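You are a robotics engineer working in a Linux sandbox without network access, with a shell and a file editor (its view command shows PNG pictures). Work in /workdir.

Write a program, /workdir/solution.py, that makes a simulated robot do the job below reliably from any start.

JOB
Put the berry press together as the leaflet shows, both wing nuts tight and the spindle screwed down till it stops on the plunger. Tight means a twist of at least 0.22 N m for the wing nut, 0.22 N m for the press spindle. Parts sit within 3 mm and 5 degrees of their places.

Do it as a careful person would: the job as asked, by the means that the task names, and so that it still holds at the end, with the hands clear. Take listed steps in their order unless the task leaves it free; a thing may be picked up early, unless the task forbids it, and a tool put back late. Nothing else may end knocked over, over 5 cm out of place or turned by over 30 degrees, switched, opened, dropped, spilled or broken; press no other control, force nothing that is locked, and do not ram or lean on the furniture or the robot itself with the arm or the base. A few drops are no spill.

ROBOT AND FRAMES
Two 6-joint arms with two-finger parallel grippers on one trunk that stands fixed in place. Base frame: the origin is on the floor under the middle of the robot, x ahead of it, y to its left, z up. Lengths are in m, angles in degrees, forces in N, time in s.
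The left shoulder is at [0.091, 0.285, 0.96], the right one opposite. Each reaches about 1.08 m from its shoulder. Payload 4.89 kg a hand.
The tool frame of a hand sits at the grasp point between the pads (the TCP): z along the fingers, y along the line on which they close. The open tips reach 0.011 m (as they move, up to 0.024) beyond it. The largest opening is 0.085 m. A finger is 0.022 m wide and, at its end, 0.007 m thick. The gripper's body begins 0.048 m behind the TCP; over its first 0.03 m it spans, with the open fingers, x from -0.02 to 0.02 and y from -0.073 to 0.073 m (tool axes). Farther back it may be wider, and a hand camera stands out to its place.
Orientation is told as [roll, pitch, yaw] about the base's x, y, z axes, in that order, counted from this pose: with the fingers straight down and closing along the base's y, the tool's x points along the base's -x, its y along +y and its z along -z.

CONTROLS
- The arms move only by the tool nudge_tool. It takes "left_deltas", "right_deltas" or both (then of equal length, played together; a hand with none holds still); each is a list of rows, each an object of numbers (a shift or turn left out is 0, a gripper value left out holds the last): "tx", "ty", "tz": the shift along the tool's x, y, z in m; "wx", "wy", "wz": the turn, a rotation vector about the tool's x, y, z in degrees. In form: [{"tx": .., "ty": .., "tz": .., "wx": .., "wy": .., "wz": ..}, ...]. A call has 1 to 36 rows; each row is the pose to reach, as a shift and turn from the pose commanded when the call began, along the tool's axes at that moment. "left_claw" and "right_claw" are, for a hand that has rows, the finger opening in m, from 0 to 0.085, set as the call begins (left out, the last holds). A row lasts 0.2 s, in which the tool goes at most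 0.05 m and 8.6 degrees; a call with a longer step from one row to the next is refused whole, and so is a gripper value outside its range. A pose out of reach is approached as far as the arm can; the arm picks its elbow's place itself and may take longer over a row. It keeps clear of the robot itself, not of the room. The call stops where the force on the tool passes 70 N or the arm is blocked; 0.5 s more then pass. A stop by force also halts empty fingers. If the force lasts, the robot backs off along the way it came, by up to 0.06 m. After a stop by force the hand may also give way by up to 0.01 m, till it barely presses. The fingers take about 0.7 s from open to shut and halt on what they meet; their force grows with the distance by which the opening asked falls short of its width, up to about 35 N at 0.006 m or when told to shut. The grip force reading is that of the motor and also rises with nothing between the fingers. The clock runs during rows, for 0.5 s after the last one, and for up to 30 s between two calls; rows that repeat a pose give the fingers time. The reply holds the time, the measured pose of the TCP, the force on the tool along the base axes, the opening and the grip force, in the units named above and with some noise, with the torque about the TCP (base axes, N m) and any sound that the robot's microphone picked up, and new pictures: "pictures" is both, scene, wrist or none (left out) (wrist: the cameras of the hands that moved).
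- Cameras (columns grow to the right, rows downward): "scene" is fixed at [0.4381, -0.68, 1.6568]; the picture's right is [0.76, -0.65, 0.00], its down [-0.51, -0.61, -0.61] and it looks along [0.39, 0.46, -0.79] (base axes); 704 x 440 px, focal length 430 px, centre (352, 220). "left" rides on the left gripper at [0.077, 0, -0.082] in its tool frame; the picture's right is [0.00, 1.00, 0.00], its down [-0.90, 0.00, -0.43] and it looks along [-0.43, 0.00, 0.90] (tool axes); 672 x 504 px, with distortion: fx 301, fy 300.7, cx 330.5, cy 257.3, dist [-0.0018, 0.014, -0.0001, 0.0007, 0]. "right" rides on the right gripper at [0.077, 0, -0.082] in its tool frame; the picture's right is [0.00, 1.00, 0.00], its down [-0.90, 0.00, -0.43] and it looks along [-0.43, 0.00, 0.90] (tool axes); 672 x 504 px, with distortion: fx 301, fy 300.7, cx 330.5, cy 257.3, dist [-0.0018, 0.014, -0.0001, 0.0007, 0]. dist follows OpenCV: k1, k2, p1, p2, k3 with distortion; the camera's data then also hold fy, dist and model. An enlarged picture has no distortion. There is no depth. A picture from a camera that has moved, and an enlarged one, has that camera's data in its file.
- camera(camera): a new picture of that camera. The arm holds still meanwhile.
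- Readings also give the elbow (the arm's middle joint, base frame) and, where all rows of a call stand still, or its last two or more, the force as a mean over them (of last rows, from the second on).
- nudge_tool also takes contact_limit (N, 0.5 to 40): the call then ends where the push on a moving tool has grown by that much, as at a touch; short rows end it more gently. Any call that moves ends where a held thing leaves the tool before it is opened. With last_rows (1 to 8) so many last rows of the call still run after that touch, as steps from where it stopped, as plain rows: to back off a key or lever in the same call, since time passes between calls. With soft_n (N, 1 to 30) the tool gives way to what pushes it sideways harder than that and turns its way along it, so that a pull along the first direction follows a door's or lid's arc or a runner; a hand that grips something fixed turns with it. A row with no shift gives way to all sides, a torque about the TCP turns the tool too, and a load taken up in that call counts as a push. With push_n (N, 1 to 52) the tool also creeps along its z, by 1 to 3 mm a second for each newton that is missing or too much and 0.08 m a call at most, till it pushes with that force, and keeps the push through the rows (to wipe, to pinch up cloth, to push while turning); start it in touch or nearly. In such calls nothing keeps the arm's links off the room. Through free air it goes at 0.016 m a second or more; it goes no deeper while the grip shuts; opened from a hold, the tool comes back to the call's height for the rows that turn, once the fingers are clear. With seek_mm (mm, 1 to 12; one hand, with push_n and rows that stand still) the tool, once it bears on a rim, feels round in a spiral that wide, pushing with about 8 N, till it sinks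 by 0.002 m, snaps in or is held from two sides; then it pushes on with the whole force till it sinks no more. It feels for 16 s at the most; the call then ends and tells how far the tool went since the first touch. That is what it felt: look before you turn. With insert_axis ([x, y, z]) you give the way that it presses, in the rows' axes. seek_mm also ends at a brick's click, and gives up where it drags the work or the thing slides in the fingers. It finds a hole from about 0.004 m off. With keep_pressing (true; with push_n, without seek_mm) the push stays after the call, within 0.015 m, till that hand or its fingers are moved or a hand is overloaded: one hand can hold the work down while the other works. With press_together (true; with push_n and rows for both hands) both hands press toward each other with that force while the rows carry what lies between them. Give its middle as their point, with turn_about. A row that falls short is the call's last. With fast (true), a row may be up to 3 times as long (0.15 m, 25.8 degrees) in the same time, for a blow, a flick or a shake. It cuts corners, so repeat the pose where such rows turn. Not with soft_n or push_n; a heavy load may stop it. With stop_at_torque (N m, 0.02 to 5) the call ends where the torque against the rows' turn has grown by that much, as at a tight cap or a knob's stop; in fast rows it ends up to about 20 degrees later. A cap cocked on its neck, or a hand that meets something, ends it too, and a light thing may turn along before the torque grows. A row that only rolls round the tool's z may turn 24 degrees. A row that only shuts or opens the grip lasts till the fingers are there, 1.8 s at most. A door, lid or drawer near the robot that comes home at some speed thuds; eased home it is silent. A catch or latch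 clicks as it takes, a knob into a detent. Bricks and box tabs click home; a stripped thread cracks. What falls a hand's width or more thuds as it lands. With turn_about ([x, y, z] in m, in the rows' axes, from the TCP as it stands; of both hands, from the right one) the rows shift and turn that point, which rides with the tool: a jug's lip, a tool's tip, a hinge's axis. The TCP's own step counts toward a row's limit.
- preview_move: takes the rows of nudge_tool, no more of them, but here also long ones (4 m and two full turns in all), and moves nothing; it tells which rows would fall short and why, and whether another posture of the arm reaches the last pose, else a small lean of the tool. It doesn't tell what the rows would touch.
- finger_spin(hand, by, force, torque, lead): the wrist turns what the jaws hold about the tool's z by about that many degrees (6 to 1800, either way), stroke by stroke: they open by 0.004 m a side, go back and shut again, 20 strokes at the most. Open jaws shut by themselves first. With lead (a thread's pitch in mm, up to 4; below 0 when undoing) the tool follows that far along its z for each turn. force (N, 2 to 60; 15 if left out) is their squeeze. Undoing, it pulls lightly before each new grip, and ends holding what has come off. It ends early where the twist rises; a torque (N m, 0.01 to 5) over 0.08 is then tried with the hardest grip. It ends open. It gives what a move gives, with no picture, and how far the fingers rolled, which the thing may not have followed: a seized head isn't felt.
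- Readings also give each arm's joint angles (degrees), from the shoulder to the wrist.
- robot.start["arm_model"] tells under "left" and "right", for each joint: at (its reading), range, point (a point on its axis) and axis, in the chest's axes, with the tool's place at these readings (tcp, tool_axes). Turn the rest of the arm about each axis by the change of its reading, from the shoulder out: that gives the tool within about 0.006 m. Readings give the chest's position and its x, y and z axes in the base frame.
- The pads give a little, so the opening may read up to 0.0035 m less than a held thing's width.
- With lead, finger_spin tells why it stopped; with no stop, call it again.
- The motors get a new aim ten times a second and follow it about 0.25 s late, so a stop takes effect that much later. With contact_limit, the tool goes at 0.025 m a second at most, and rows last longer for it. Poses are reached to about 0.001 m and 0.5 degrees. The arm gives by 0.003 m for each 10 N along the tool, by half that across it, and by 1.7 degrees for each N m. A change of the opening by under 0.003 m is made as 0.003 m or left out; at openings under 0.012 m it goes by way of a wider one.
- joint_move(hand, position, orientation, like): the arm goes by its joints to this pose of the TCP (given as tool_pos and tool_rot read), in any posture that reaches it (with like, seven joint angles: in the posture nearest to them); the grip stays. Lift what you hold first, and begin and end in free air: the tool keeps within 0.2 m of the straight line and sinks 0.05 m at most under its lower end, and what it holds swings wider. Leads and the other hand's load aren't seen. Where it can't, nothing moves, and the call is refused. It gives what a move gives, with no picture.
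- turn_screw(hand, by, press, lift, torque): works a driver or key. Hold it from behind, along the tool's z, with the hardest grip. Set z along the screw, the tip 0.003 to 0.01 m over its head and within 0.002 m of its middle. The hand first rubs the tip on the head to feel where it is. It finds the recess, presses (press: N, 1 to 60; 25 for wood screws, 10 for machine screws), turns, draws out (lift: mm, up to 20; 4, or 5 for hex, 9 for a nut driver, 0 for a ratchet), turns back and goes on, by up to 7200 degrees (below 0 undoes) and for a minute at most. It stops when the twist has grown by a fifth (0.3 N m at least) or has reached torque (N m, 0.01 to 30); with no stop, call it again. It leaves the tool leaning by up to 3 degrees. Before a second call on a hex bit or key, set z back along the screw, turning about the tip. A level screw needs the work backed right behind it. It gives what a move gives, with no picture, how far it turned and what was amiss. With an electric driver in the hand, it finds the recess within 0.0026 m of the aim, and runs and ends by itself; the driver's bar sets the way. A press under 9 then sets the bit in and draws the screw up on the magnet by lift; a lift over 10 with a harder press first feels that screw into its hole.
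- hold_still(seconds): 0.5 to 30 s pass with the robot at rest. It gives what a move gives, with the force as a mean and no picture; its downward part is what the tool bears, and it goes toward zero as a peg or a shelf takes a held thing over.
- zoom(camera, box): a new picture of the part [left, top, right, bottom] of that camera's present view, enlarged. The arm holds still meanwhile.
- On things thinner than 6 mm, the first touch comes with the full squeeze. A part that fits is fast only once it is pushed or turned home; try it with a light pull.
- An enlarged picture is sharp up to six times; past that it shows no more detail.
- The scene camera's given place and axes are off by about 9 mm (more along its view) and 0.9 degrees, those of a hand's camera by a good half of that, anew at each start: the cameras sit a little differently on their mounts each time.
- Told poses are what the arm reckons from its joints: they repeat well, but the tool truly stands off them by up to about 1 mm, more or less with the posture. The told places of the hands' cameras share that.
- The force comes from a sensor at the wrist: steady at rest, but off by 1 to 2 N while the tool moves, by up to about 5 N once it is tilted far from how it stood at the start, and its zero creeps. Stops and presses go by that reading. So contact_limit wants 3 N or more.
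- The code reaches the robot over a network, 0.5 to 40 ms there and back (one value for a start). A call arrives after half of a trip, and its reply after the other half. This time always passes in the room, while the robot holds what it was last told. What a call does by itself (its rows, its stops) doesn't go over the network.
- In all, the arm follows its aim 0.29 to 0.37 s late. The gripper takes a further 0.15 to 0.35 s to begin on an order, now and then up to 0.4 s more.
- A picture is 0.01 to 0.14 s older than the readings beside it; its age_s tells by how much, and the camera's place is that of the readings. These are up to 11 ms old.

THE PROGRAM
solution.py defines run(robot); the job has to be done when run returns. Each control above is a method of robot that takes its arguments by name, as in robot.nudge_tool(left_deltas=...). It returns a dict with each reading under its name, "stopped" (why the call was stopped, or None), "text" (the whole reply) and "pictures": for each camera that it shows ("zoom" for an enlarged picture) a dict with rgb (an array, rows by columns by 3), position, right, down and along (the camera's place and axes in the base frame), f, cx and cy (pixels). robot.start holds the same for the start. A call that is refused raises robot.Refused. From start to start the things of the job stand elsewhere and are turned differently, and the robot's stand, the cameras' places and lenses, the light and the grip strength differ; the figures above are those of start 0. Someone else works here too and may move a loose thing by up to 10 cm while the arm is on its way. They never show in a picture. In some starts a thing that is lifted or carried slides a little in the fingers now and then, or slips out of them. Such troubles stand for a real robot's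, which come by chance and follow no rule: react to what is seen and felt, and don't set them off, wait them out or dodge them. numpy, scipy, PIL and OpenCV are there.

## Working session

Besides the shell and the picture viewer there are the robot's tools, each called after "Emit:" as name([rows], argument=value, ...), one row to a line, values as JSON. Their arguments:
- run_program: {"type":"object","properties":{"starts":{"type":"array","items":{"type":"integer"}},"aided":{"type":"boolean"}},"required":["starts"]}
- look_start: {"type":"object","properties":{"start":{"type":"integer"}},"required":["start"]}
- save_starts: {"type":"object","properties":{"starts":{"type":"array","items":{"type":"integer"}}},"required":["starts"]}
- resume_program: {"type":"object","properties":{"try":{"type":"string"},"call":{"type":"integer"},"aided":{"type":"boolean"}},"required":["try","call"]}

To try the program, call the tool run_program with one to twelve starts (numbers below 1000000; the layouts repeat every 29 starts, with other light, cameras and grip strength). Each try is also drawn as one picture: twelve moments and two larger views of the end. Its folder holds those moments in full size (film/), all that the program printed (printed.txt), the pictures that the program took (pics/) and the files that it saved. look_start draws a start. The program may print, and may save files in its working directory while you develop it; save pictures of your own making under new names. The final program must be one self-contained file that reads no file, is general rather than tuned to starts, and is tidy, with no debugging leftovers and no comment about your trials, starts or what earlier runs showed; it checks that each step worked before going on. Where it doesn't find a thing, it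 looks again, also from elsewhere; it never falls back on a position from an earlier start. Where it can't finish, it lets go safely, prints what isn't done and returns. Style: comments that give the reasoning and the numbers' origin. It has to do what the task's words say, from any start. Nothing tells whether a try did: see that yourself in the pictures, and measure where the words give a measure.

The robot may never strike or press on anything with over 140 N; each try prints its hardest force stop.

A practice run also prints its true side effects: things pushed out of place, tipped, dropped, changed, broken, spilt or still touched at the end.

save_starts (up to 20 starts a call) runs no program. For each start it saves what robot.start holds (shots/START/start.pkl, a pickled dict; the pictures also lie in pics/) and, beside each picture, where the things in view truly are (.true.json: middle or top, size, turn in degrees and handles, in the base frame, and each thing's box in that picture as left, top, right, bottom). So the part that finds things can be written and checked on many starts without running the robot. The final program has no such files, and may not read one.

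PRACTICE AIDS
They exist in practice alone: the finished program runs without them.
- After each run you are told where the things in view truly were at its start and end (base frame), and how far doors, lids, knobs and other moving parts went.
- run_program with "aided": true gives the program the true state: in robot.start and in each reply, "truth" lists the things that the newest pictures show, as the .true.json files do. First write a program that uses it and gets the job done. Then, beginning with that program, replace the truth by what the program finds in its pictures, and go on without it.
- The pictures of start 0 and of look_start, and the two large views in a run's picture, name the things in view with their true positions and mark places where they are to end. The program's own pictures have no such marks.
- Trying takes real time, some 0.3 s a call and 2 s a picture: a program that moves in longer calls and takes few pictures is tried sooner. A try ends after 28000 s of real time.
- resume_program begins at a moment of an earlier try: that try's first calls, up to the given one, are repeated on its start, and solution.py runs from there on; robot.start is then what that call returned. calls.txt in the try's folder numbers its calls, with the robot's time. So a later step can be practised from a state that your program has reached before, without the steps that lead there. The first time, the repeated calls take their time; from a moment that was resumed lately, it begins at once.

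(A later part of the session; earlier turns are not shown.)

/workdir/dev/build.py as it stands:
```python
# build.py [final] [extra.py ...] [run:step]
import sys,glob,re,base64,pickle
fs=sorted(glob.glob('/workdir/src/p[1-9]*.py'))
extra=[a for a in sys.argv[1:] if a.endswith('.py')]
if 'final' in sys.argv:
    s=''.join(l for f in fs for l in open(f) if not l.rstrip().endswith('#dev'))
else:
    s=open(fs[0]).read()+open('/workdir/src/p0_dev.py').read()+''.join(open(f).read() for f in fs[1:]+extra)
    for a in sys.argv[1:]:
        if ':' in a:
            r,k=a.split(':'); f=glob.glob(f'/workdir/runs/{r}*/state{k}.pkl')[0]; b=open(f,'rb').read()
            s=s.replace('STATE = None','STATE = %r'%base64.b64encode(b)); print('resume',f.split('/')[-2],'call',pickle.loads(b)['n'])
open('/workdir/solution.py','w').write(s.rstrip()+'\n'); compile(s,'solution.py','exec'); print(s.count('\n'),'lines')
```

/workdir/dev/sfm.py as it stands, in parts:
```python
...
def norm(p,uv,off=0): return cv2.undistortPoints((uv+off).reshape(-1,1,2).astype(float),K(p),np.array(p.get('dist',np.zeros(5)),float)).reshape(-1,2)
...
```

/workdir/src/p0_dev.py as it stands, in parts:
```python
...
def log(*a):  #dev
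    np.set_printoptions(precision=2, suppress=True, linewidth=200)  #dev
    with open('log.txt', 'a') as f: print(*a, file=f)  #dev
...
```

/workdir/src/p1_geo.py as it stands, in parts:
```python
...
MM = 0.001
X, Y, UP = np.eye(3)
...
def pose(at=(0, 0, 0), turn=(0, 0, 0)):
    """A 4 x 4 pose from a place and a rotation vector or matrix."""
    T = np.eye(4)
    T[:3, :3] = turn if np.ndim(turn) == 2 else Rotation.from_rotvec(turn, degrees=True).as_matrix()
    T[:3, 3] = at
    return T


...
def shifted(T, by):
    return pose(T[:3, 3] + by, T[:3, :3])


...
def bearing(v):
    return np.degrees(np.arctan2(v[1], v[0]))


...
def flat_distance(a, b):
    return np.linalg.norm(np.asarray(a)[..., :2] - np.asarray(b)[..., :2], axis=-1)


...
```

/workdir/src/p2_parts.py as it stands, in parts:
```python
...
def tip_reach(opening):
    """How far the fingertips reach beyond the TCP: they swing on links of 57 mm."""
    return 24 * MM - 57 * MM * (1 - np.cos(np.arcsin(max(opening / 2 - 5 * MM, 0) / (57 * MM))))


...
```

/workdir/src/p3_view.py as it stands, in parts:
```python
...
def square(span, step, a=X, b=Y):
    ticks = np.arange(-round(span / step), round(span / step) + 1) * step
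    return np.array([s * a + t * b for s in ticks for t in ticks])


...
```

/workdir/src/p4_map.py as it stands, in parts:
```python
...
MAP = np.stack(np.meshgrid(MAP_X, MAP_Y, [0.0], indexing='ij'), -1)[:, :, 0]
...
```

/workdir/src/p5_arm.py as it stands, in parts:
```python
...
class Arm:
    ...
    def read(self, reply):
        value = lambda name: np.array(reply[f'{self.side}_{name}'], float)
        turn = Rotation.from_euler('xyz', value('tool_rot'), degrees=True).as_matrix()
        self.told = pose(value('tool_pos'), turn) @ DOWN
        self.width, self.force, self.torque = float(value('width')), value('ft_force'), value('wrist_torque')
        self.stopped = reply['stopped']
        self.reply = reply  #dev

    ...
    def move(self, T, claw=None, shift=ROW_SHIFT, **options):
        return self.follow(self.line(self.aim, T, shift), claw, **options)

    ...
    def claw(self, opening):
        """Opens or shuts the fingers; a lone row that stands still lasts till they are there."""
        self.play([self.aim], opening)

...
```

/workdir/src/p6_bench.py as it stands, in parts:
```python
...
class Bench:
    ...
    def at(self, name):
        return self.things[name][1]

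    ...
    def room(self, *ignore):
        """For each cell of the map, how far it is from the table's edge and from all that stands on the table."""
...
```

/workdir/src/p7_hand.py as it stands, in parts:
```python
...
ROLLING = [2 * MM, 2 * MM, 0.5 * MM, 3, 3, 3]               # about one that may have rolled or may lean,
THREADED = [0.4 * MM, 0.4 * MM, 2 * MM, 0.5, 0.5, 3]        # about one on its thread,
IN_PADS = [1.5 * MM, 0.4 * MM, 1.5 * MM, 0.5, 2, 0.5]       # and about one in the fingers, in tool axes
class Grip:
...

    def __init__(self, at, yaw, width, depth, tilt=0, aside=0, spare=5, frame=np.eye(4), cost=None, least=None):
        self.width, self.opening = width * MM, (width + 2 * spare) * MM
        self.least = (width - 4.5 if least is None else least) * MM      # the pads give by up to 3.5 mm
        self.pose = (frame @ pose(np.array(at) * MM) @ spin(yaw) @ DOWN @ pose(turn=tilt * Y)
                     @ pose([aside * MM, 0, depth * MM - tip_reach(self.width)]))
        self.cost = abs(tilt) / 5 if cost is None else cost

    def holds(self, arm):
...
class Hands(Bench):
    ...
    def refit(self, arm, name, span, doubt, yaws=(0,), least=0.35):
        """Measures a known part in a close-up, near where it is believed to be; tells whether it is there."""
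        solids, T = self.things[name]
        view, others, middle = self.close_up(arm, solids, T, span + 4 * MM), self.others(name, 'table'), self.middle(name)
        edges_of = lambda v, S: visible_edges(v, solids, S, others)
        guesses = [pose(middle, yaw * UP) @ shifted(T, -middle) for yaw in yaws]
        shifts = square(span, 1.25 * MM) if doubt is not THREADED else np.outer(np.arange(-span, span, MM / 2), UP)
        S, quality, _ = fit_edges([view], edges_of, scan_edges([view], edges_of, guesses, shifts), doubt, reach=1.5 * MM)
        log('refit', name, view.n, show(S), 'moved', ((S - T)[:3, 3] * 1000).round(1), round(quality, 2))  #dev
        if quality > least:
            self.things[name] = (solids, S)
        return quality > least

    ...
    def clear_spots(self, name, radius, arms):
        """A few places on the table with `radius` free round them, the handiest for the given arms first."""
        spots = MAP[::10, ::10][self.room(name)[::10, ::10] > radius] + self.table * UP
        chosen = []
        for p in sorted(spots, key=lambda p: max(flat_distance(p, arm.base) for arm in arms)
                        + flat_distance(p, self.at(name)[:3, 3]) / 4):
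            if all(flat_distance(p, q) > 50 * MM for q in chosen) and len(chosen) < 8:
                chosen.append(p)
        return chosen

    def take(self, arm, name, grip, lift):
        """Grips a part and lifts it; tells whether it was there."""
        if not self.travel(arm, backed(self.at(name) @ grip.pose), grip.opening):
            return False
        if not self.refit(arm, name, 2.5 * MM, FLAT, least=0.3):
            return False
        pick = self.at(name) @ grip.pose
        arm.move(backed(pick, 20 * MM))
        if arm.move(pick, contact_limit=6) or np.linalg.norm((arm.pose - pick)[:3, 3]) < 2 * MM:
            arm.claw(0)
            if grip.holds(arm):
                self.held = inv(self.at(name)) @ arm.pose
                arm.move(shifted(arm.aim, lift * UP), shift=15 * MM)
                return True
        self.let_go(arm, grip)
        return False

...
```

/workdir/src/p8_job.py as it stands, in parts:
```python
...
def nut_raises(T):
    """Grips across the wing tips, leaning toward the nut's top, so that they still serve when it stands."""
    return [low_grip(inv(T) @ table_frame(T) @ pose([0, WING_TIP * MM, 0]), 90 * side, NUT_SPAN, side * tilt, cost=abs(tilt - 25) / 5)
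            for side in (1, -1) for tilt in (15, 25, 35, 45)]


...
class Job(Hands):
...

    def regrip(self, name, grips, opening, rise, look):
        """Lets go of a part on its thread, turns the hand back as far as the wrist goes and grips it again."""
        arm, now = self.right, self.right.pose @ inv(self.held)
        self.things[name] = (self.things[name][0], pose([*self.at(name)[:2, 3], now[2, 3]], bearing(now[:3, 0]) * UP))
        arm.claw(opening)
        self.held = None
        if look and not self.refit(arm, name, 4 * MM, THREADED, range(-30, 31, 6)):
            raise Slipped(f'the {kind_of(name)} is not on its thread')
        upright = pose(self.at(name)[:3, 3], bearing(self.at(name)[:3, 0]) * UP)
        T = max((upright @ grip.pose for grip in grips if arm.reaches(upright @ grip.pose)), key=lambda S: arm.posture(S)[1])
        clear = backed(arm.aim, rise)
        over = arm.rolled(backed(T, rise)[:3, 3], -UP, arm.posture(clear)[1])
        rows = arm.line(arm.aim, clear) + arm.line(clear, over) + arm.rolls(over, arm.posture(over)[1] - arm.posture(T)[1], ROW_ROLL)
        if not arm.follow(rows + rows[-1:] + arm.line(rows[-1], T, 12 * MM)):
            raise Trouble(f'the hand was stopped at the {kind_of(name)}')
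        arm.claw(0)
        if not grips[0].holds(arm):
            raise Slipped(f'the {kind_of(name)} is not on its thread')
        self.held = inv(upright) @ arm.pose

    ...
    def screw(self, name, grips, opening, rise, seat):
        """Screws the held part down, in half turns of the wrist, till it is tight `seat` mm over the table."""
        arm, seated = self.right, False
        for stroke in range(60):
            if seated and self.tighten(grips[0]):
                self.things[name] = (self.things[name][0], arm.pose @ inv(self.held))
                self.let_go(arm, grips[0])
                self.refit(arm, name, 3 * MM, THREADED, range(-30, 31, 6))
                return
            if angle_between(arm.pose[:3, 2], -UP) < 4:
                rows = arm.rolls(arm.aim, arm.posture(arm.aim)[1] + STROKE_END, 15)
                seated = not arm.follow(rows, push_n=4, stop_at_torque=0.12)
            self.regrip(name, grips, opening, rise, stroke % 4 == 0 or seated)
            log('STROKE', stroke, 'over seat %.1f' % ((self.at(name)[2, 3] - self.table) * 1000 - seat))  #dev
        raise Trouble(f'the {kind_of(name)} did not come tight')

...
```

View /workdir/v/a.png

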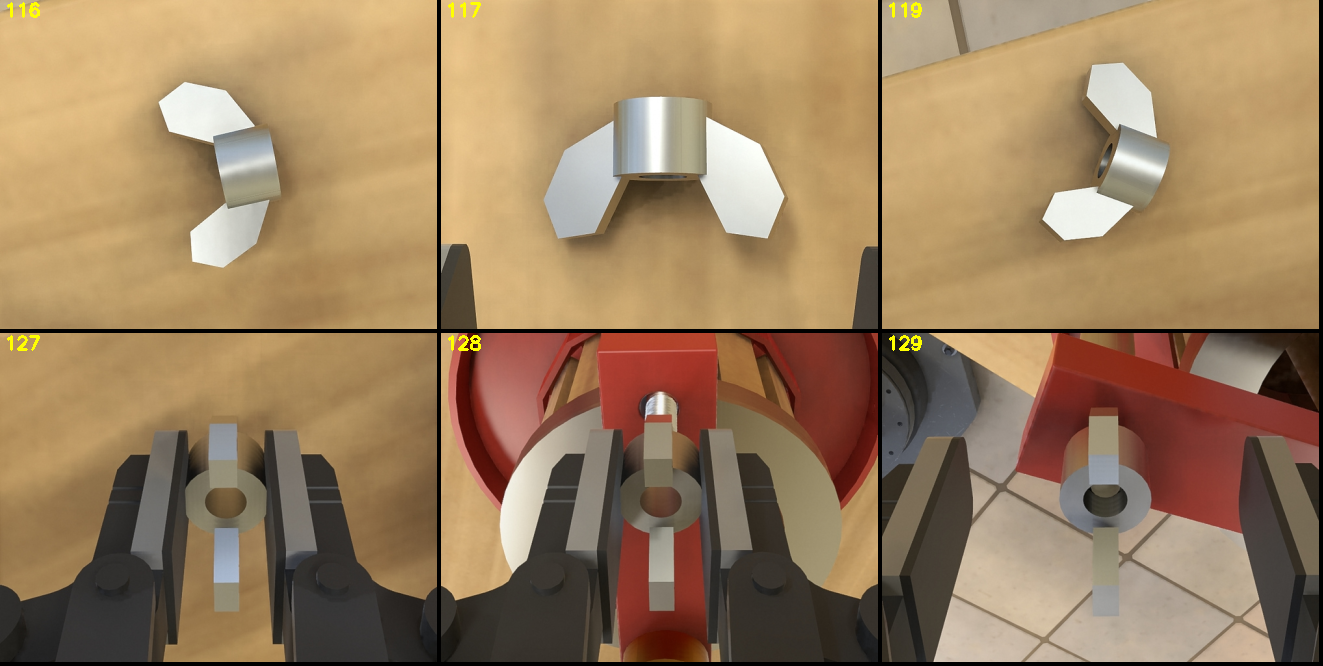

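```bash
cd /workdir; python - <<'E'
p='src/p7_hand.py'; s=open(p).read()
s=s.replace("THREADED = [0.4 * MM, 0.4 * MM, 2 * MM, 0.5, 0.5, 3] ","THREADED = [1 * MM, 1 * MM, 2 * MM, 0.5, 0.5, 3]     ")
s=s.replace("""        shifts = square(span, 1.25 * MM) if doubt is not THREADED else np.outer(np.arange(-span, span, MM / 2), UP)
""","""        shifts = square(span, 1.25 * MM)
        if doubt is THREADED:
            shifts = np.vstack([square(2 * MM, MM) + z * UP for z in np.arange(-span, span, MM)])
""")
s=s.replace("""        if arm.move(pick, contact_limit=6) or np.linalg.norm((arm.pose - pick)[:3, 3]) < 2 * MM:
            arm.claw(0)
""","""        if arm.move(pick, contact_limit=6) or np.linalg.norm((arm.pose - pick)[:3, 3]) < 2 * MM:
            if grip.feels:
                # The pads have to reach right down: feel for the table, then rise by what they lengthen as they shut.
                arm.move(shifted(pick, -6 * MM * UP), shift=1.5 * MM, contact_limit=4)
                longer = (tip_reach(grip.width) - tip_reach(arm.width)) * -pick[2, 2]
                arm.move(shifted(pick, (arm.pose[2, 3] - pick[2, 3] + longer + 0.2 * MM) * UP))
            arm.claw(0)
""")
s=s.replace("frame=np.eye(4), cost=None, least=None):","frame=np.eye(4), cost=None, least=None,\n                 feels=False):")
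s=s.replace("        self.cost = abs(tilt) / 5 if cost is None else cost\n","        self.cost, self.feels = abs(tilt) / 5 if cost is None else cost, feels\n")
a=s.index("        spots = MAP[::10, ::10][self.room"); b=s.index("            if all(flat_distance(p, q) > 50")
s=s[:a]+'''        room, cells = self.room(name)[::10, ::10], MAP[::10, ::10] + self.table * UP
        # A small thing may skid 30 mm when a grip fails, so up to 45 mm more room are worth a longer way.
        cost = np.max([flat_distance(cells, arm.base) for arm in arms], 0) + flat_distance(cells, self.at(name)[:3, 3]) / 8 \\
            - 4 * np.minimum(room - radius, 45 * MM)
        chosen = []
        for p in cells[room > radius][cost[room > radius].argsort()]:
'''+s[b:]
s=s.replace("and len(chosen) < 8:","and len(chosen) < 14:")
open(p,'w').write(s)
p='src/p8_job.py'; s=open(p).read()
s=s.replace("NUT_SPAN, side * tilt, cost=abs(tilt - 25) / 5)","NUT_SPAN, side * tilt,\n                     cost=abs(tilt - 25) / 5, feels=True)")
s=s.replace("""        self.things[name] = (self.things[name][0], pose([*self.at(name)[:2, 3], now[2, 3]], bearing(now[:3, 0]) * UP))
""","""        self.things[name] = (self.things[name][0], pose([*(now if first else self.at(name))[:2, 3], now[2, 3]], bearing(now[:3, 0]) * UP))
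""").replace("opening, rise, look):","opening, rise, look, first):").replace("stroke % 4 == 0 or seated)","stroke % 4 == 0 or seated, stroke == 0)")
open(p,'w').write(s)
E
python dev/build.py 019:6
```

```text
resume 019_start22 call 365
1545 lines
```

Emit:
resume_program(try="019_start22", call=365)

```text
start 22: the program ran to its end; ended at 940 s after 213 calls; force stops 0; side effects: press nut is still touched; picture: runs/020_start22/film.png
truly, at the start (base frame, m): press pan middle [0.748, -0.17, 0.846], turned 107.0 degrees; oak stave middle [0.7, 0.2, 0.798], turned -90.0 degrees; oak stave middle [0.7, 0.162, 0.798], turned -90.0 degrees; oak stave middle [0.7, 0.124, 0.798], turned -90.0 degrees; oak stave middle [0.7, 0.086, 0.798], turned -90.0 degrees; oak stave middle [0.7, 0.048, 0.798], turned -90.0 degrees; oak stave middle [0.7, 0.01, 0.798], turned -90.0 degrees; oak stave middle [0.82, 0.2, 0.798], turned -90.0 degrees; oak stave middle [0.82, 0.162, 0.798], turned -90.0 degrees; oak stave middle [0.82, 0.124, 0.798], turned -90.0 degrees; oak stave middle [0.82, 0.086, 0.798], turned -90.0 degrees; oak stave middle [0.82, 0.048, 0.798], turned -90.0 degrees; oak stave middle [0.82, 0.01, 0.798], turned -90.0 degrees; wooden plunger middle [0.723, -0.658, 0.798], turned 34.0 degrees; top hoop middle [0.706, -0.424, 0.747], turned -97.0 degrees; crossbar middle [0.838, -0.523, 0.753], turned -101.0 degrees
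truly, at the end (base frame, m): press pan middle [0.745, -0.166, 0.846], turned 103.0 degrees; oak stave middle [0.714, -0.224, 0.83], turned -107.0 degrees; oak stave middle [0.675, -0.182, 0.83], turned -167.0 degrees; oak stave middle [0.676, -0.152, 0.83], turned -17.0 degrees; oak stave middle [0.691, -0.127, 0.83], turned -47.0 degrees; oak stave middle [0.743, -0.224, 0.83], turned 103.0 degrees; oak stave middle [0.718, -0.113, 0.83], turned -77.0 degrees; oak stave middle [0.748, -0.115, 0.83], turned -107.0 degrees; oak stave middle [0.786, -0.156, 0.83], turned -167.0 degrees; oak stave middle [0.785, -0.185, 0.83], turned -17.0 degrees; oak stave middle [0.77, -0.21, 0.83], turned -47.0 degrees; oak stave middle [0.689, -0.208, 0.83], turned -137.0 degrees; wooden plunger middle [0.731, -0.169, 0.838], turned 77.0 degrees; top hoop middle [0.731, -0.169, 0.875], turned -54.0 degrees; crossbar middle [0.73, -0.169, 0.933], turned -77.0 degrees; wing nut middle [0.709, -0.074, 0.95], turned -14.0 degrees
Gave up: the wing nut is not on its thread. Not done: the first wing nut, the second wing nut, the spindle, clearing the hands
```

```bash
cd /workdir; cat > dev/lg.sh <<'E'
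#!/bin/bash
# lg.sh run [tail] : the log without arm lines
d=$(ls -d /workdir/runs/$1*); echo $d; cat $d/printed.txt; grep -v "^   [rl] t\|^cal " $d/log.txt | sed 's/  */ /g' | cut -c1-150 | tail -${2:-60}
E
chmod +x dev/lg.sh; dev/lg.sh 020 150
```

```text
/workdir/runs/020_start22
Gave up: the wing nut is not on its thread. Not done: the first wing nut, the second wing nut, the spindle, clearing the hands
STEP 6 call 365 real 509
sight wing nut 0 2 [982. 128. 739.1 0. 0. 0. ] [984.1 141.7 748.1 89.3 -14.6 13.7] from last [-2. -2. -9.] 0.51
TRANSFER left wing nut 0 [984.1 141.7 748.1 89.3 -14.6 13.7] -> [680.1 331.7 748.1 89.3 -14.6 13.7] grip [ 4.4 16. 12.7 41.6 62.3 -107.6]
refit wing nut 0 3 [983.9 141.7 748.2 89.3 -14.2 14.1] moved [-0.1 0. 0.1] 0.46
in hand wing nut 0 4 [ 0.9 0.2 -0.8 -0.1 -0.3 -0.1] 0.52
 slid? [ 1.2 0.1 -1.2 -0.2 -1. 0. ] 0.53
in hand wing nut 0 5 [ 0.1 0.3 -0.3 -0. -0.1 0. ] 0.51
 slid? [-0.1 0.4 0. -0. 0. -0. ] 0.51
short 0.2
refit wing nut 0 6 [677.4 332.3 748. 88.7 -13.3 11.7] moved [-2.7 0.6 -0.1] 0.87
sight wing nut 0 8 [676. 318. 739.1 0. 0. 0. ] [678.2 331.1 748.2 89.7 -12.6 11.5] from last [-1. -3. -9.] 0.69
TRANSFER left wing nut 0 [678.2 331.1 748.2 89.7 -12.6 11.5] -> [640. 280. 739.1 0. 0. 60. ] grip [ 4.2 15.4 21.3 108.1 82.4 -56.7]
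refit wing nut 0 9 [678.2 330.7 748.1 89.7 -12.2 11.8] moved [ 0.1 -0.4 -0. ] 0.44
in hand wing nut 0 10 [ 0. 0.2 0.5 -0.1 -0.6 -0.2] 0.5
 slid? [ 0. 0.2 0.5 -0.1 -0.6 -0.2] 0.5
in hand wing nut 0 11 [ 0.1 -0.4 0.2 0.1 0.2 -0.1] 0.55
 slid? [-0.8 -0.3 0.4 0.2 3.8 -0.2] 0.55
short -0.4
refit wing nut 0 12 [638.7 281.7 738.9 0.1 0.1 62.1] moved [-1.3 1.7 -0.2] 0.65
sight wing nut 0 14 [640. 280. 739.1 0. 0. 0. ] [640.2 280.1 739.2 0.3 0.3 61.2] from last [ 1. -2. -12.] 0.89
refit wing nut 0 15 [639. 279. 739.2 0.3 0.3 60.6] moved [-1.2 -1. 0. ] 0.92
in hand wing nut 0 16 [ 0.6 0.7 0.7 0.4 0.4 -0.1] 0.91
in hand wing nut 0 17 [-0.6 0. 0.2 0.2 0.2 -0. ] 0.86
short 6.3
chest axes: [[1.0, 0.0, 0.0007], [0.0, 1.0, 0.0003], [-0.0007, -0.0002, 1.0]]
short -0.6
refit wing nut 0 18 [ 707. -81.2 941.1 0. 0.3 -144.5] moved [0.3 0.4 1.9] 0.9
STROKE 0 over seat 8.0
refit wing nut 0 19 [706.4 -80.4 940.5 0. 0.1 134.2] moved [-0.6 0.8 -0.3] 0.87
STROKE 1 over seat 7.4
twist [np.float64(-0.03), np.float64(-0.03), np.float64(-0.02), np.float64(-0.02), np.float64(-0.02)]
STROKE 2 over seat 6.1
STROKE 3 over seat 5.5
refit wing nut 0 20 [ 707. -79.5 937.8 -0.1 0.1 -121.5] moved [ 0.6 0.9 -0.3] 0.79
STROKE 4 over seat 4.7
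STROKE 5 over seat 3.9
STROKE 6 over seat 3.3
STROKE 7 over seat 2.6
refit wing nut 0 21 [ 708.9 -76.1 935.2 -0.2 0.1 -119.9] moved [ 1.9 3.4 -0.4] 0.71
GAVE UP Traceback (most recent call last):
 File "solution.py", line 1541, in run
 step()
 ~~~~^^
 File "solution.py", line 1535, in <lambda>
 ('the crossbar', job.set_crossbar), ('the first wing nut', lambda: job.set_nut(0)),
 ~~~~~~~~~~~^^^
 File "solution.py", line 1457, in set_nut
 self.screw(name, NUT_GRIPS, 56 * MM, 0, SHOULDER + BAR_HEIGHT)
 ~~~~~~~~~~^^^^^^^^^^^^^^^^^^^^^^^^^^^^^^^^^^^^^^^^^^^^^^^^^^^^
 File "solution.py", line 1430, in screw
 self.regrip(name, grips, opening, rise, stroke % 4 == 0 or seated, stroke == 0)
 ~~~~~~~~~~~^^^^^^^^^^^^^^^^^^^^^^^^^^^^^^^^^^^^^^^^^^^^^^^^^^^^^^^^^^^^^^^^^^^^
 File "solution.py", line 1405, in regrip
 raise Slipped(f'the {kind_of(name)} is not on its thread')
<run_path>.Slipped: the wing nut is not on its thread
```

```bash
cd /workdir; grep -A200 "^in hand wing nut 0 17" runs/020_start22/log.txt | sed 's/  */ /g' | grep -v "^twist" | cut -c1-170 | awk 'NR<22 || NR>78' | grep -v "c56 *$" | head -75;  grep -A8 "^refit wing nut 0 9 " runs/020_start22/log.txt | sed 's/  */ /g' | cut -c1-170
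```

```text
in hand wing nut 0 17 [-0.6 0. 0.2 0.2 0.2 -0. ] 0.86
 r t694 [706.8 -82. 982.9] err [ 0. 0.1 -0.3] [-0.2 0.1 -0. ] F [-0.3 0.2 0. ] Tz 0.000 w 17.9 
 r t695 [706.5 -82.8 974.5] err [-0.3 -0.7 8.8] [-0.2 0.1 -0. ] F [ 0. -0.2 -0.1] Tz -0.020 w 17.9 {'contact_limit': 9} stopped in row 2 (right hand): the force on the to
short 6.3
 r t713 [706.3 -82.8 967.6] err [-0.2 0. -6.9] [-0.5 0.9 0.9] F [-16.6 -9.3 9.1] Tz 0.050 w 17.9 {'push_n': 10, 'seek_mm': 5, 'insert_axis': [np.float64(0.006981260297961
chest axes: [[1.0, 0.0, 0.0007], [0.0, 1.0, 0.0003], [-0.0007, -0.0002, 1.0]]
 r t714 [706.2 -82.9 967.6] err [-0.6 -0.8 1.9] [-0.2 0.6 0.4] F [-18.8 -10.9 12.2] Tz 0.040 w 17.9 {'contact_limit': 9} 
short -0.6
 r t718 [707. -81.2 966.3] err [ 0.5 1.3 -0.3] [-0. 0. 0.1] F [-12.6 -6.3 3.9] Tz 0.040 w 17.9 {'push_n': 4, 'stop_at_torque': 0.12} 
refit wing nut 0 18 [ 707. -81.2 941.1 0. 0.3 -144.5] moved [0.3 0.4 1.9] 0.9
 r t724 [710.8 -79.9 966.8] err [ 3.8 1.3 -1.2] [ 0.6 -0.5 -0.4] F [0.3 0.2 0. ] Tz 0.000 w 55.6 
 r t725 [710.1 -78.9 966.8] err [ 1.2 1.7 -0.6] [ 0.4 -0.2 -0.1] F [-1.9 2.6 0.2] Tz -0.020 w 17.9 c0 
STROKE 0 over seat 8.0
 r t728 [709.7 -84.7 966.4] err [ 0.8 -4.1 -1. ] [-0.9 -0.3 96.7] F [-3.8 -0.3 1.2] Tz -0.020 w 17.9 {'push_n': 4, 'stop_at_torque': 0.12} stopped in row 7 (right hand): 
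refit wing nut 0 19 [706.4 -80.4 940.5 0. 0.1 134.2] moved [-0.6 0.8 -0.3] 0.87
 r t734 [706.4 -79.7 967. ] err [-0. 0.8 -0.3] [ 0.1 -0.1 0.5] F [-0.3 0.1 -0.2] Tz -0.010 w 55.6 
 r t735 [705.6 -80.8 967.2] err [-0.8 -0.7 0. ] [-0.1 0.1 0.2] F [-2.1 -2.1 0.5] Tz -0.020 w 17.9 c0 
STROKE 1 over seat 7.4
 r t741 [705.6 -80.7 967.2] err [-0.8 -0.6 0. ] [-0.1 0.1 0. ] F [-2.5 -2. -0.1] Tz 0.030 w 17.9 
 r t802 [706.9 -81.5 966.6] err [-0. -0. -0.] [-0.2 -0.1 0.3] F [ 3.4 -3.3 -0.4] Tz 0.040 w 17.9 
 r t804 [706.8 -81.4 966.6] err [-0.1 0.1 -0. ] [-0.2 -0.1 -0.1] F [ 3.3 -3.4 0. ] Tz 0.020 w 17.9 
 r t805 [706.8 -81.5 966.6] err [-0.1 -0.1 -0. ] [-0.1 -0. -0.1] F [ 2.5 -2.6 0.3] Tz 0.020 w 17.9 
 r t806 [706.7 -81.5 966.5] err [-0.1 -0. -0.1] [-0. -0.1 0.1] F [ 4.1 -2.9 -0.9] Tz 0.020 w 17.9 
 r t807 [706.9 -81.7 966.3] err [ 0.1 -0.2 -0.3] [-0.1 0.1 -0.2] F [ 3.7 -3.2 -0.3] Tz 0.010 w 17.9 
 r t808 [707. -81.7 966.3] err [ 0.2 -0.1 -0.1] [-0.1 0.2 0.2] F [ 1. -5.4 -0.3] Tz 0.040 w 17.9 
 r t809 [706.9 -81.7 966.3] err [-0. -0.1 -0.1] [-0.1 0. -0.1] F [ 3.4 -3.3 -0.2] Tz 0.020 w 17.9 
 r t810 [706.9 -81.7 966.3] err [-0. -0. -0.] [-0.1 0. -0.1] F [ 0.6 -5.6 0. ] Tz 0.010 w 17.9 
 r t811 [706.9 -81.7 966.3] err [-0. -0. -0.] [-0. 0. -0.1] F [ 0.5 -5.9 -0.6] Tz 0.020 w 17.9 
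 r t812 [706.9 -81.8 966.3] err [-0. -0.1 -0. ] [-0. 0. 0.] F [ 0.5 -5.3 0.1] Tz 0.030 w 17.9 
 r t813 [706.9 -81.8 966.3] err [-0. -0.1 -0. ] [0. 0.1 0. ] F [ 0.6 -5.3 -0.2] Tz 0.000 w 17.9 
 r t814 [706.9 -81.8 966.3] err [-0. -0. -0.] [-0. -0. 0.2] F [ 0.8 -5.4 -0.3] Tz 0.020 w 17.9 
 r t815 [706.8 -81.8 966.3] err [-0.1 -0. -0. ] [-0.1 0.1 0. ] F [ 0.8 -5.1 -0.2] Tz 0.030 w 17.9 
 r t816 [706.8 -81.8 966.3] err [-0.1 -0. -0. ] [-0. 0.1 0. ] F [ 0.7 -5.5 -0.3] Tz 0.020 w 17.9 
 r t817 [706.8 -81.9 966.3] err [-0. -0.1 -0. ] [ 0. -0. -0.1] F [ 1.3 -4.9 -0.5] Tz 0.030 w 17.9 
 r t818 [706.7 -81.9 966.3] err [-0.1 -0.1 -0. ] [0. 0. 0.2] F [ 1.5 -5. 0.3] Tz 0.020 w 17.9 
 r t819 [706.7 -81.9 966.3] err [-0.1 -0. -0. ] [ 0.1 0.1 -0. ] F [ 1.2 -4.6 0. ] Tz 0.030 w 17.9 
 r t820 [706.7 -81.9 966.3] err [-0. -0. -0.] [-0.2 0. -0.2] F [ 0.8 -5.1 -0.5] Tz 0.030 w 17.9 
 r t821 [706.7 -81.9 966.3] err [-0. -0. -0.] [-0.1 0. -0.1] F [ 1.2 -4.7 -0.1] Tz 0.020 w 17.9 
 r t822 [706.6 -82. 966.2] err [-0.1 -0.1 -0.1] [0.1 0. 0.3] F [ 1.5 -4.9 -0.2] Tz 0.010 w 17.9 
 r t824 [706.6 -81.9 966.2] err [-0.1 0. -0.1] [-0.1 0.1 0.1] F [ 1.3 -4.7 0.1] Tz 0.030 w 17.9 
 r t825 [706.5 -81.9 966.2] err [-0.1 0. -0. ] [-0.1 -0.1 -0.1] F [ 1.1 -4.7 -0.3] Tz 0.010 w 17.9 
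 r t826 [706.5 -82. 966.2] err [-0.1 -0.1 -0. ] [ 0.2 -0. -0.3] F [ 1.5 -4.6 0.1] Tz 0.030 w 17.9 
 r t827 [706.5 -81.9 966.2] err [-0. 0.1 -0. ] [-0.2 0.1 0.3] F [ 1.8 -5.1 -0.4] Tz 0.020 w 17.9 
 r t828 [706.5 -82. 966.2] err [-0. -0.1 -0. ] [0. 0. 0.1] F [-0.1 -3.2 -0.2] Tz 0.020 w 17.9 
 r t829 [706.4 -82. 966.2] err [-0.1 -0. -0. ] [ 0. 0. -0.1] F [ 0.3 -3.4 -0.1] Tz 0.030 w 17.9 
 r t830 [706.4 -82. 966.2] err [-0.1 -0. -0. ] [ 0.1 -0. -0.3] F [-0.1 -2.7 -0.2] Tz 0.040 w 17.9 
 r t831 [706.4 -82. 966.1] err [-0. -0. -0.1] [ 0.1 -0. 0. ] F [-0.2 -3. -0.4] Tz 0.020 w 17.9 
 r t832 [706.4 -82. 966.1] err [-0. -0. -0.1] [0. 0. 0.2] F [-0.3 -2.8 0.1] Tz 0.040 w 17.9 
 r t833 [706.4 -82.1 966.4] err [-0. -0.1 0.3] [0. 0. 0.] F [-0.1 -2.9 -0.4] Tz 0.030 w 17.9 
 r t834 [706.4 -82.1 966.4] err [-0. -0.1 0.1] [ 0. 0. -0.2] F [-0.2 -2.6 -0.1] Tz 0.000 w 17.9 
 r t835 [706.4 -82.1 966.4] err [-0. -0. 0.1] [0. 0. 0.2] F [ 0.4 -3.1 -0.5] Tz 0.030 w 17.9 
 r t836 [706.3 -82.2 966.4] err [-0.1 -0.1 0. ] [ 0. 0. -0.2] F [ 0.1 -3. -0.1] Tz 0.040 w 17.9 
 r t837 [706.3 -82.2 966.4] err [-0.1 -0.1 0. ] [0. 0. 0.1] F [-0.2 -2.9 -0.4] Tz 0.020 w 17.9 
 r t838 [706.2 -82.2 966.3] err [-0.1 -0. -0.1] [-0. -0.1 -0.1] F [ 0.1 -3.2 -0.5] Tz 0.020 w 17.9 
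 r t839 [706.2 -82.2 966.3] err [-0.1 -0. -0. ] [ 0. -0. 0.1] F [ 0.3 -2.8 -0.2] Tz 0.010 w 17.9 
 r t840 [706.2 -82.2 966.3] err [-0. -0. -0.] [ 0. 0. -0.] F [ 0.4 -2.8 -0.5] Tz 0.000 w 17.9 
 r t841 [706.2 -82.1 966.3] err [-0. 0.1 -0. ] [-0.1 0.1 -0.1] F [-0.1 -3.4 -0.2] Tz 0.020 w 17.9 
 r t842 [706.2 -82.2 966.3] err [-0. -0.1 -0. ] [0. 0.2 0. ] F [-2.6 -5.2 0. ] Tz 0.020 w 17.9 
 r t844 [706.2 -82.2 966.3] err [-0. -0. -0.] [0. 0.1 0. ] F [-2.7 -5. -0.4] Tz 0.020 w 17.9 
 r t845 [706.1 -82.1 966.3] err [-0.1 0.1 -0. ] [ 0. 0.1 -0.2] F [-2.4 -5.3 -0.1] Tz 0.020 w 17.9 
 r t846 [706.1 -82.1 966.3] err [-0.1 0. -0. ] [0. 0. 0.2] F [-2.6 -5.2 -0.2] Tz 0.030 w 17.9 
 r t847 [706.1 -82.1 966.2] err [-0. 0. -0.1] [0. 0. 0.] F [-2.3 -5.5 -0.3] Tz 0.020 w 17.9 
 r t848 [706. -82.1 966.2] err [-0.1 0. -0.1] [0. 0. 0.2] F [-2.8 -5.2 0.2] Tz 0.030 w 17.9 
 r t849 [706. -82.1 966.2] err [-0.1 0. -0. ] [0. 0. 0.] F [-2.1 -5.4 0.2] Tz 0.020 w 17.9 
 r t850 [706. -82.1 966.2] err [-0. 0. -0.] [ 0. 0. -0.1] F [-2.7 -5.2 -0.2] Tz 0.040 w 17.9 
 r t851 [705.9 -82.1 966.2] err [-0.1 0. -0. ] [ 0.1 -0. 0.2] F [-2.5 -5.1 -0.2] Tz 0.030 w 17.9 
 r t852 [705.9 -82. 966.2] err [-0.1 0.1 -0. ] [ 0. -0.1 -0.1] F [-2.8 -5.4 -0.3] Tz 0.020 w 17.9 
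 r t853 [705.9 -82. 966.2] err [-0. 0.1 -0. ] [ 0. -0. 0.1] F [-2.7 -5.1 -0.2] Tz 0.040 w 17.9 
 r t854 [705.8 -81.8 966. ] err [-0.1 0.2 -0.2] [ 0.1 0.1 -0. ] F [-2.5 -5.2 -0.2] Tz 0.010 w 17.9 
 r t855 [705.8 -81.7 965.9] err [-0.1 0.2 -0.2] [-0.1 -0.1 -0.1] F [-2.6 -5.6 0.4] Tz 0.020 w 17.9 
 r t856 [705.8 -81.7 965.9] err [-0. 0.1 -0.1] [-0.1 0. -0.3] F [-2.4 -5.5 0. ] Tz 0.010 w 17.9 
 r t857 [705.8 -81.6 965.9] err [-0. 0.2 -0.1] [-0. 0. 0.2] F [-2.6 -5.2 -0.5] Tz 0.030 w 17.9 
 r t858 [705.8 -81.6 965.9] err [-0. 0.1 -0. ] [-0. 0. -0.1] F [-2.6 -5.3 -0.2] Tz 0.020 w 17.9 
 r t859 [705.8 -81.7 965.9] err [-0. -0.1 -0. ] [ 0. -0.1 -0. ] F [-3.4 -6.1 4.5] Tz -0.060 w 17.9 {'push_n': 4, 'stop_at_torque': 0.12} 
 r t865 [706.8 -79. 963.4] err [ 0.4 1.5 -2.6] [ 0.1 -0.4 0.1] F [ 0.3 0.1 -0.3] Tz -0.010 w 55.6 
refit wing nut 0 9 [678.2 330.7 748.1 89.7 -12.2 11.8] moved [ 0.1 -0.4 -0. ] 0.44
 l t647 [678.1 298. 781.1] err [-0. 0.2 0.7] [-0. -0.1 -0.2] F [-1.8 -1.5 -1.8] Tz -0.120 w 54.1 
 l t649 [678. 309.5 763.9] err [-0.2 0.2 -0.1] [ 0. 0. -0.2] F [-2.3 -1.6 -2. ] Tz -0.150 w 54.1 {'contact_limit': 6} 
 l t650 [678.7 309.2 761.7] err [ 0.5 -0.1 3.7] [-0. -0.1 0.4] F [-1.8 -1.7 -1.3] Tz -0.100 w 54.1 {'contact_limit': 4} stopped in row 5 (left hand): the force on the too
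 l t651 [678.4 309.6 763.1] err [ 0.2 0.3 -0.3] [ 0. 0. -0.2] F [-1.7 -0.9 -2.1] Tz -0.120 w 54.1 
 l t653 [678.3 309.5 763.3] err [0. 0.1 0. ] [ 0. 0. -0.1] F [-1.6 -0.9 -1.9] Tz -0.080 w 43.7 c0 
 l t654 [677.6 310. 783.1] err [-0.7 0.6 -0.2] [ 0. 0. -0.1] F [-1.8 -0.8 -2.3] Tz -0.130 w 43.7 
in hand wing nut 0 10 [ 0. 0.2 0.5 -0.1 -0.6 -0.2] 0.5
 slid? [ 0. 0.2 0.5 -0.1 -0.6 -0.2] 0.5
```

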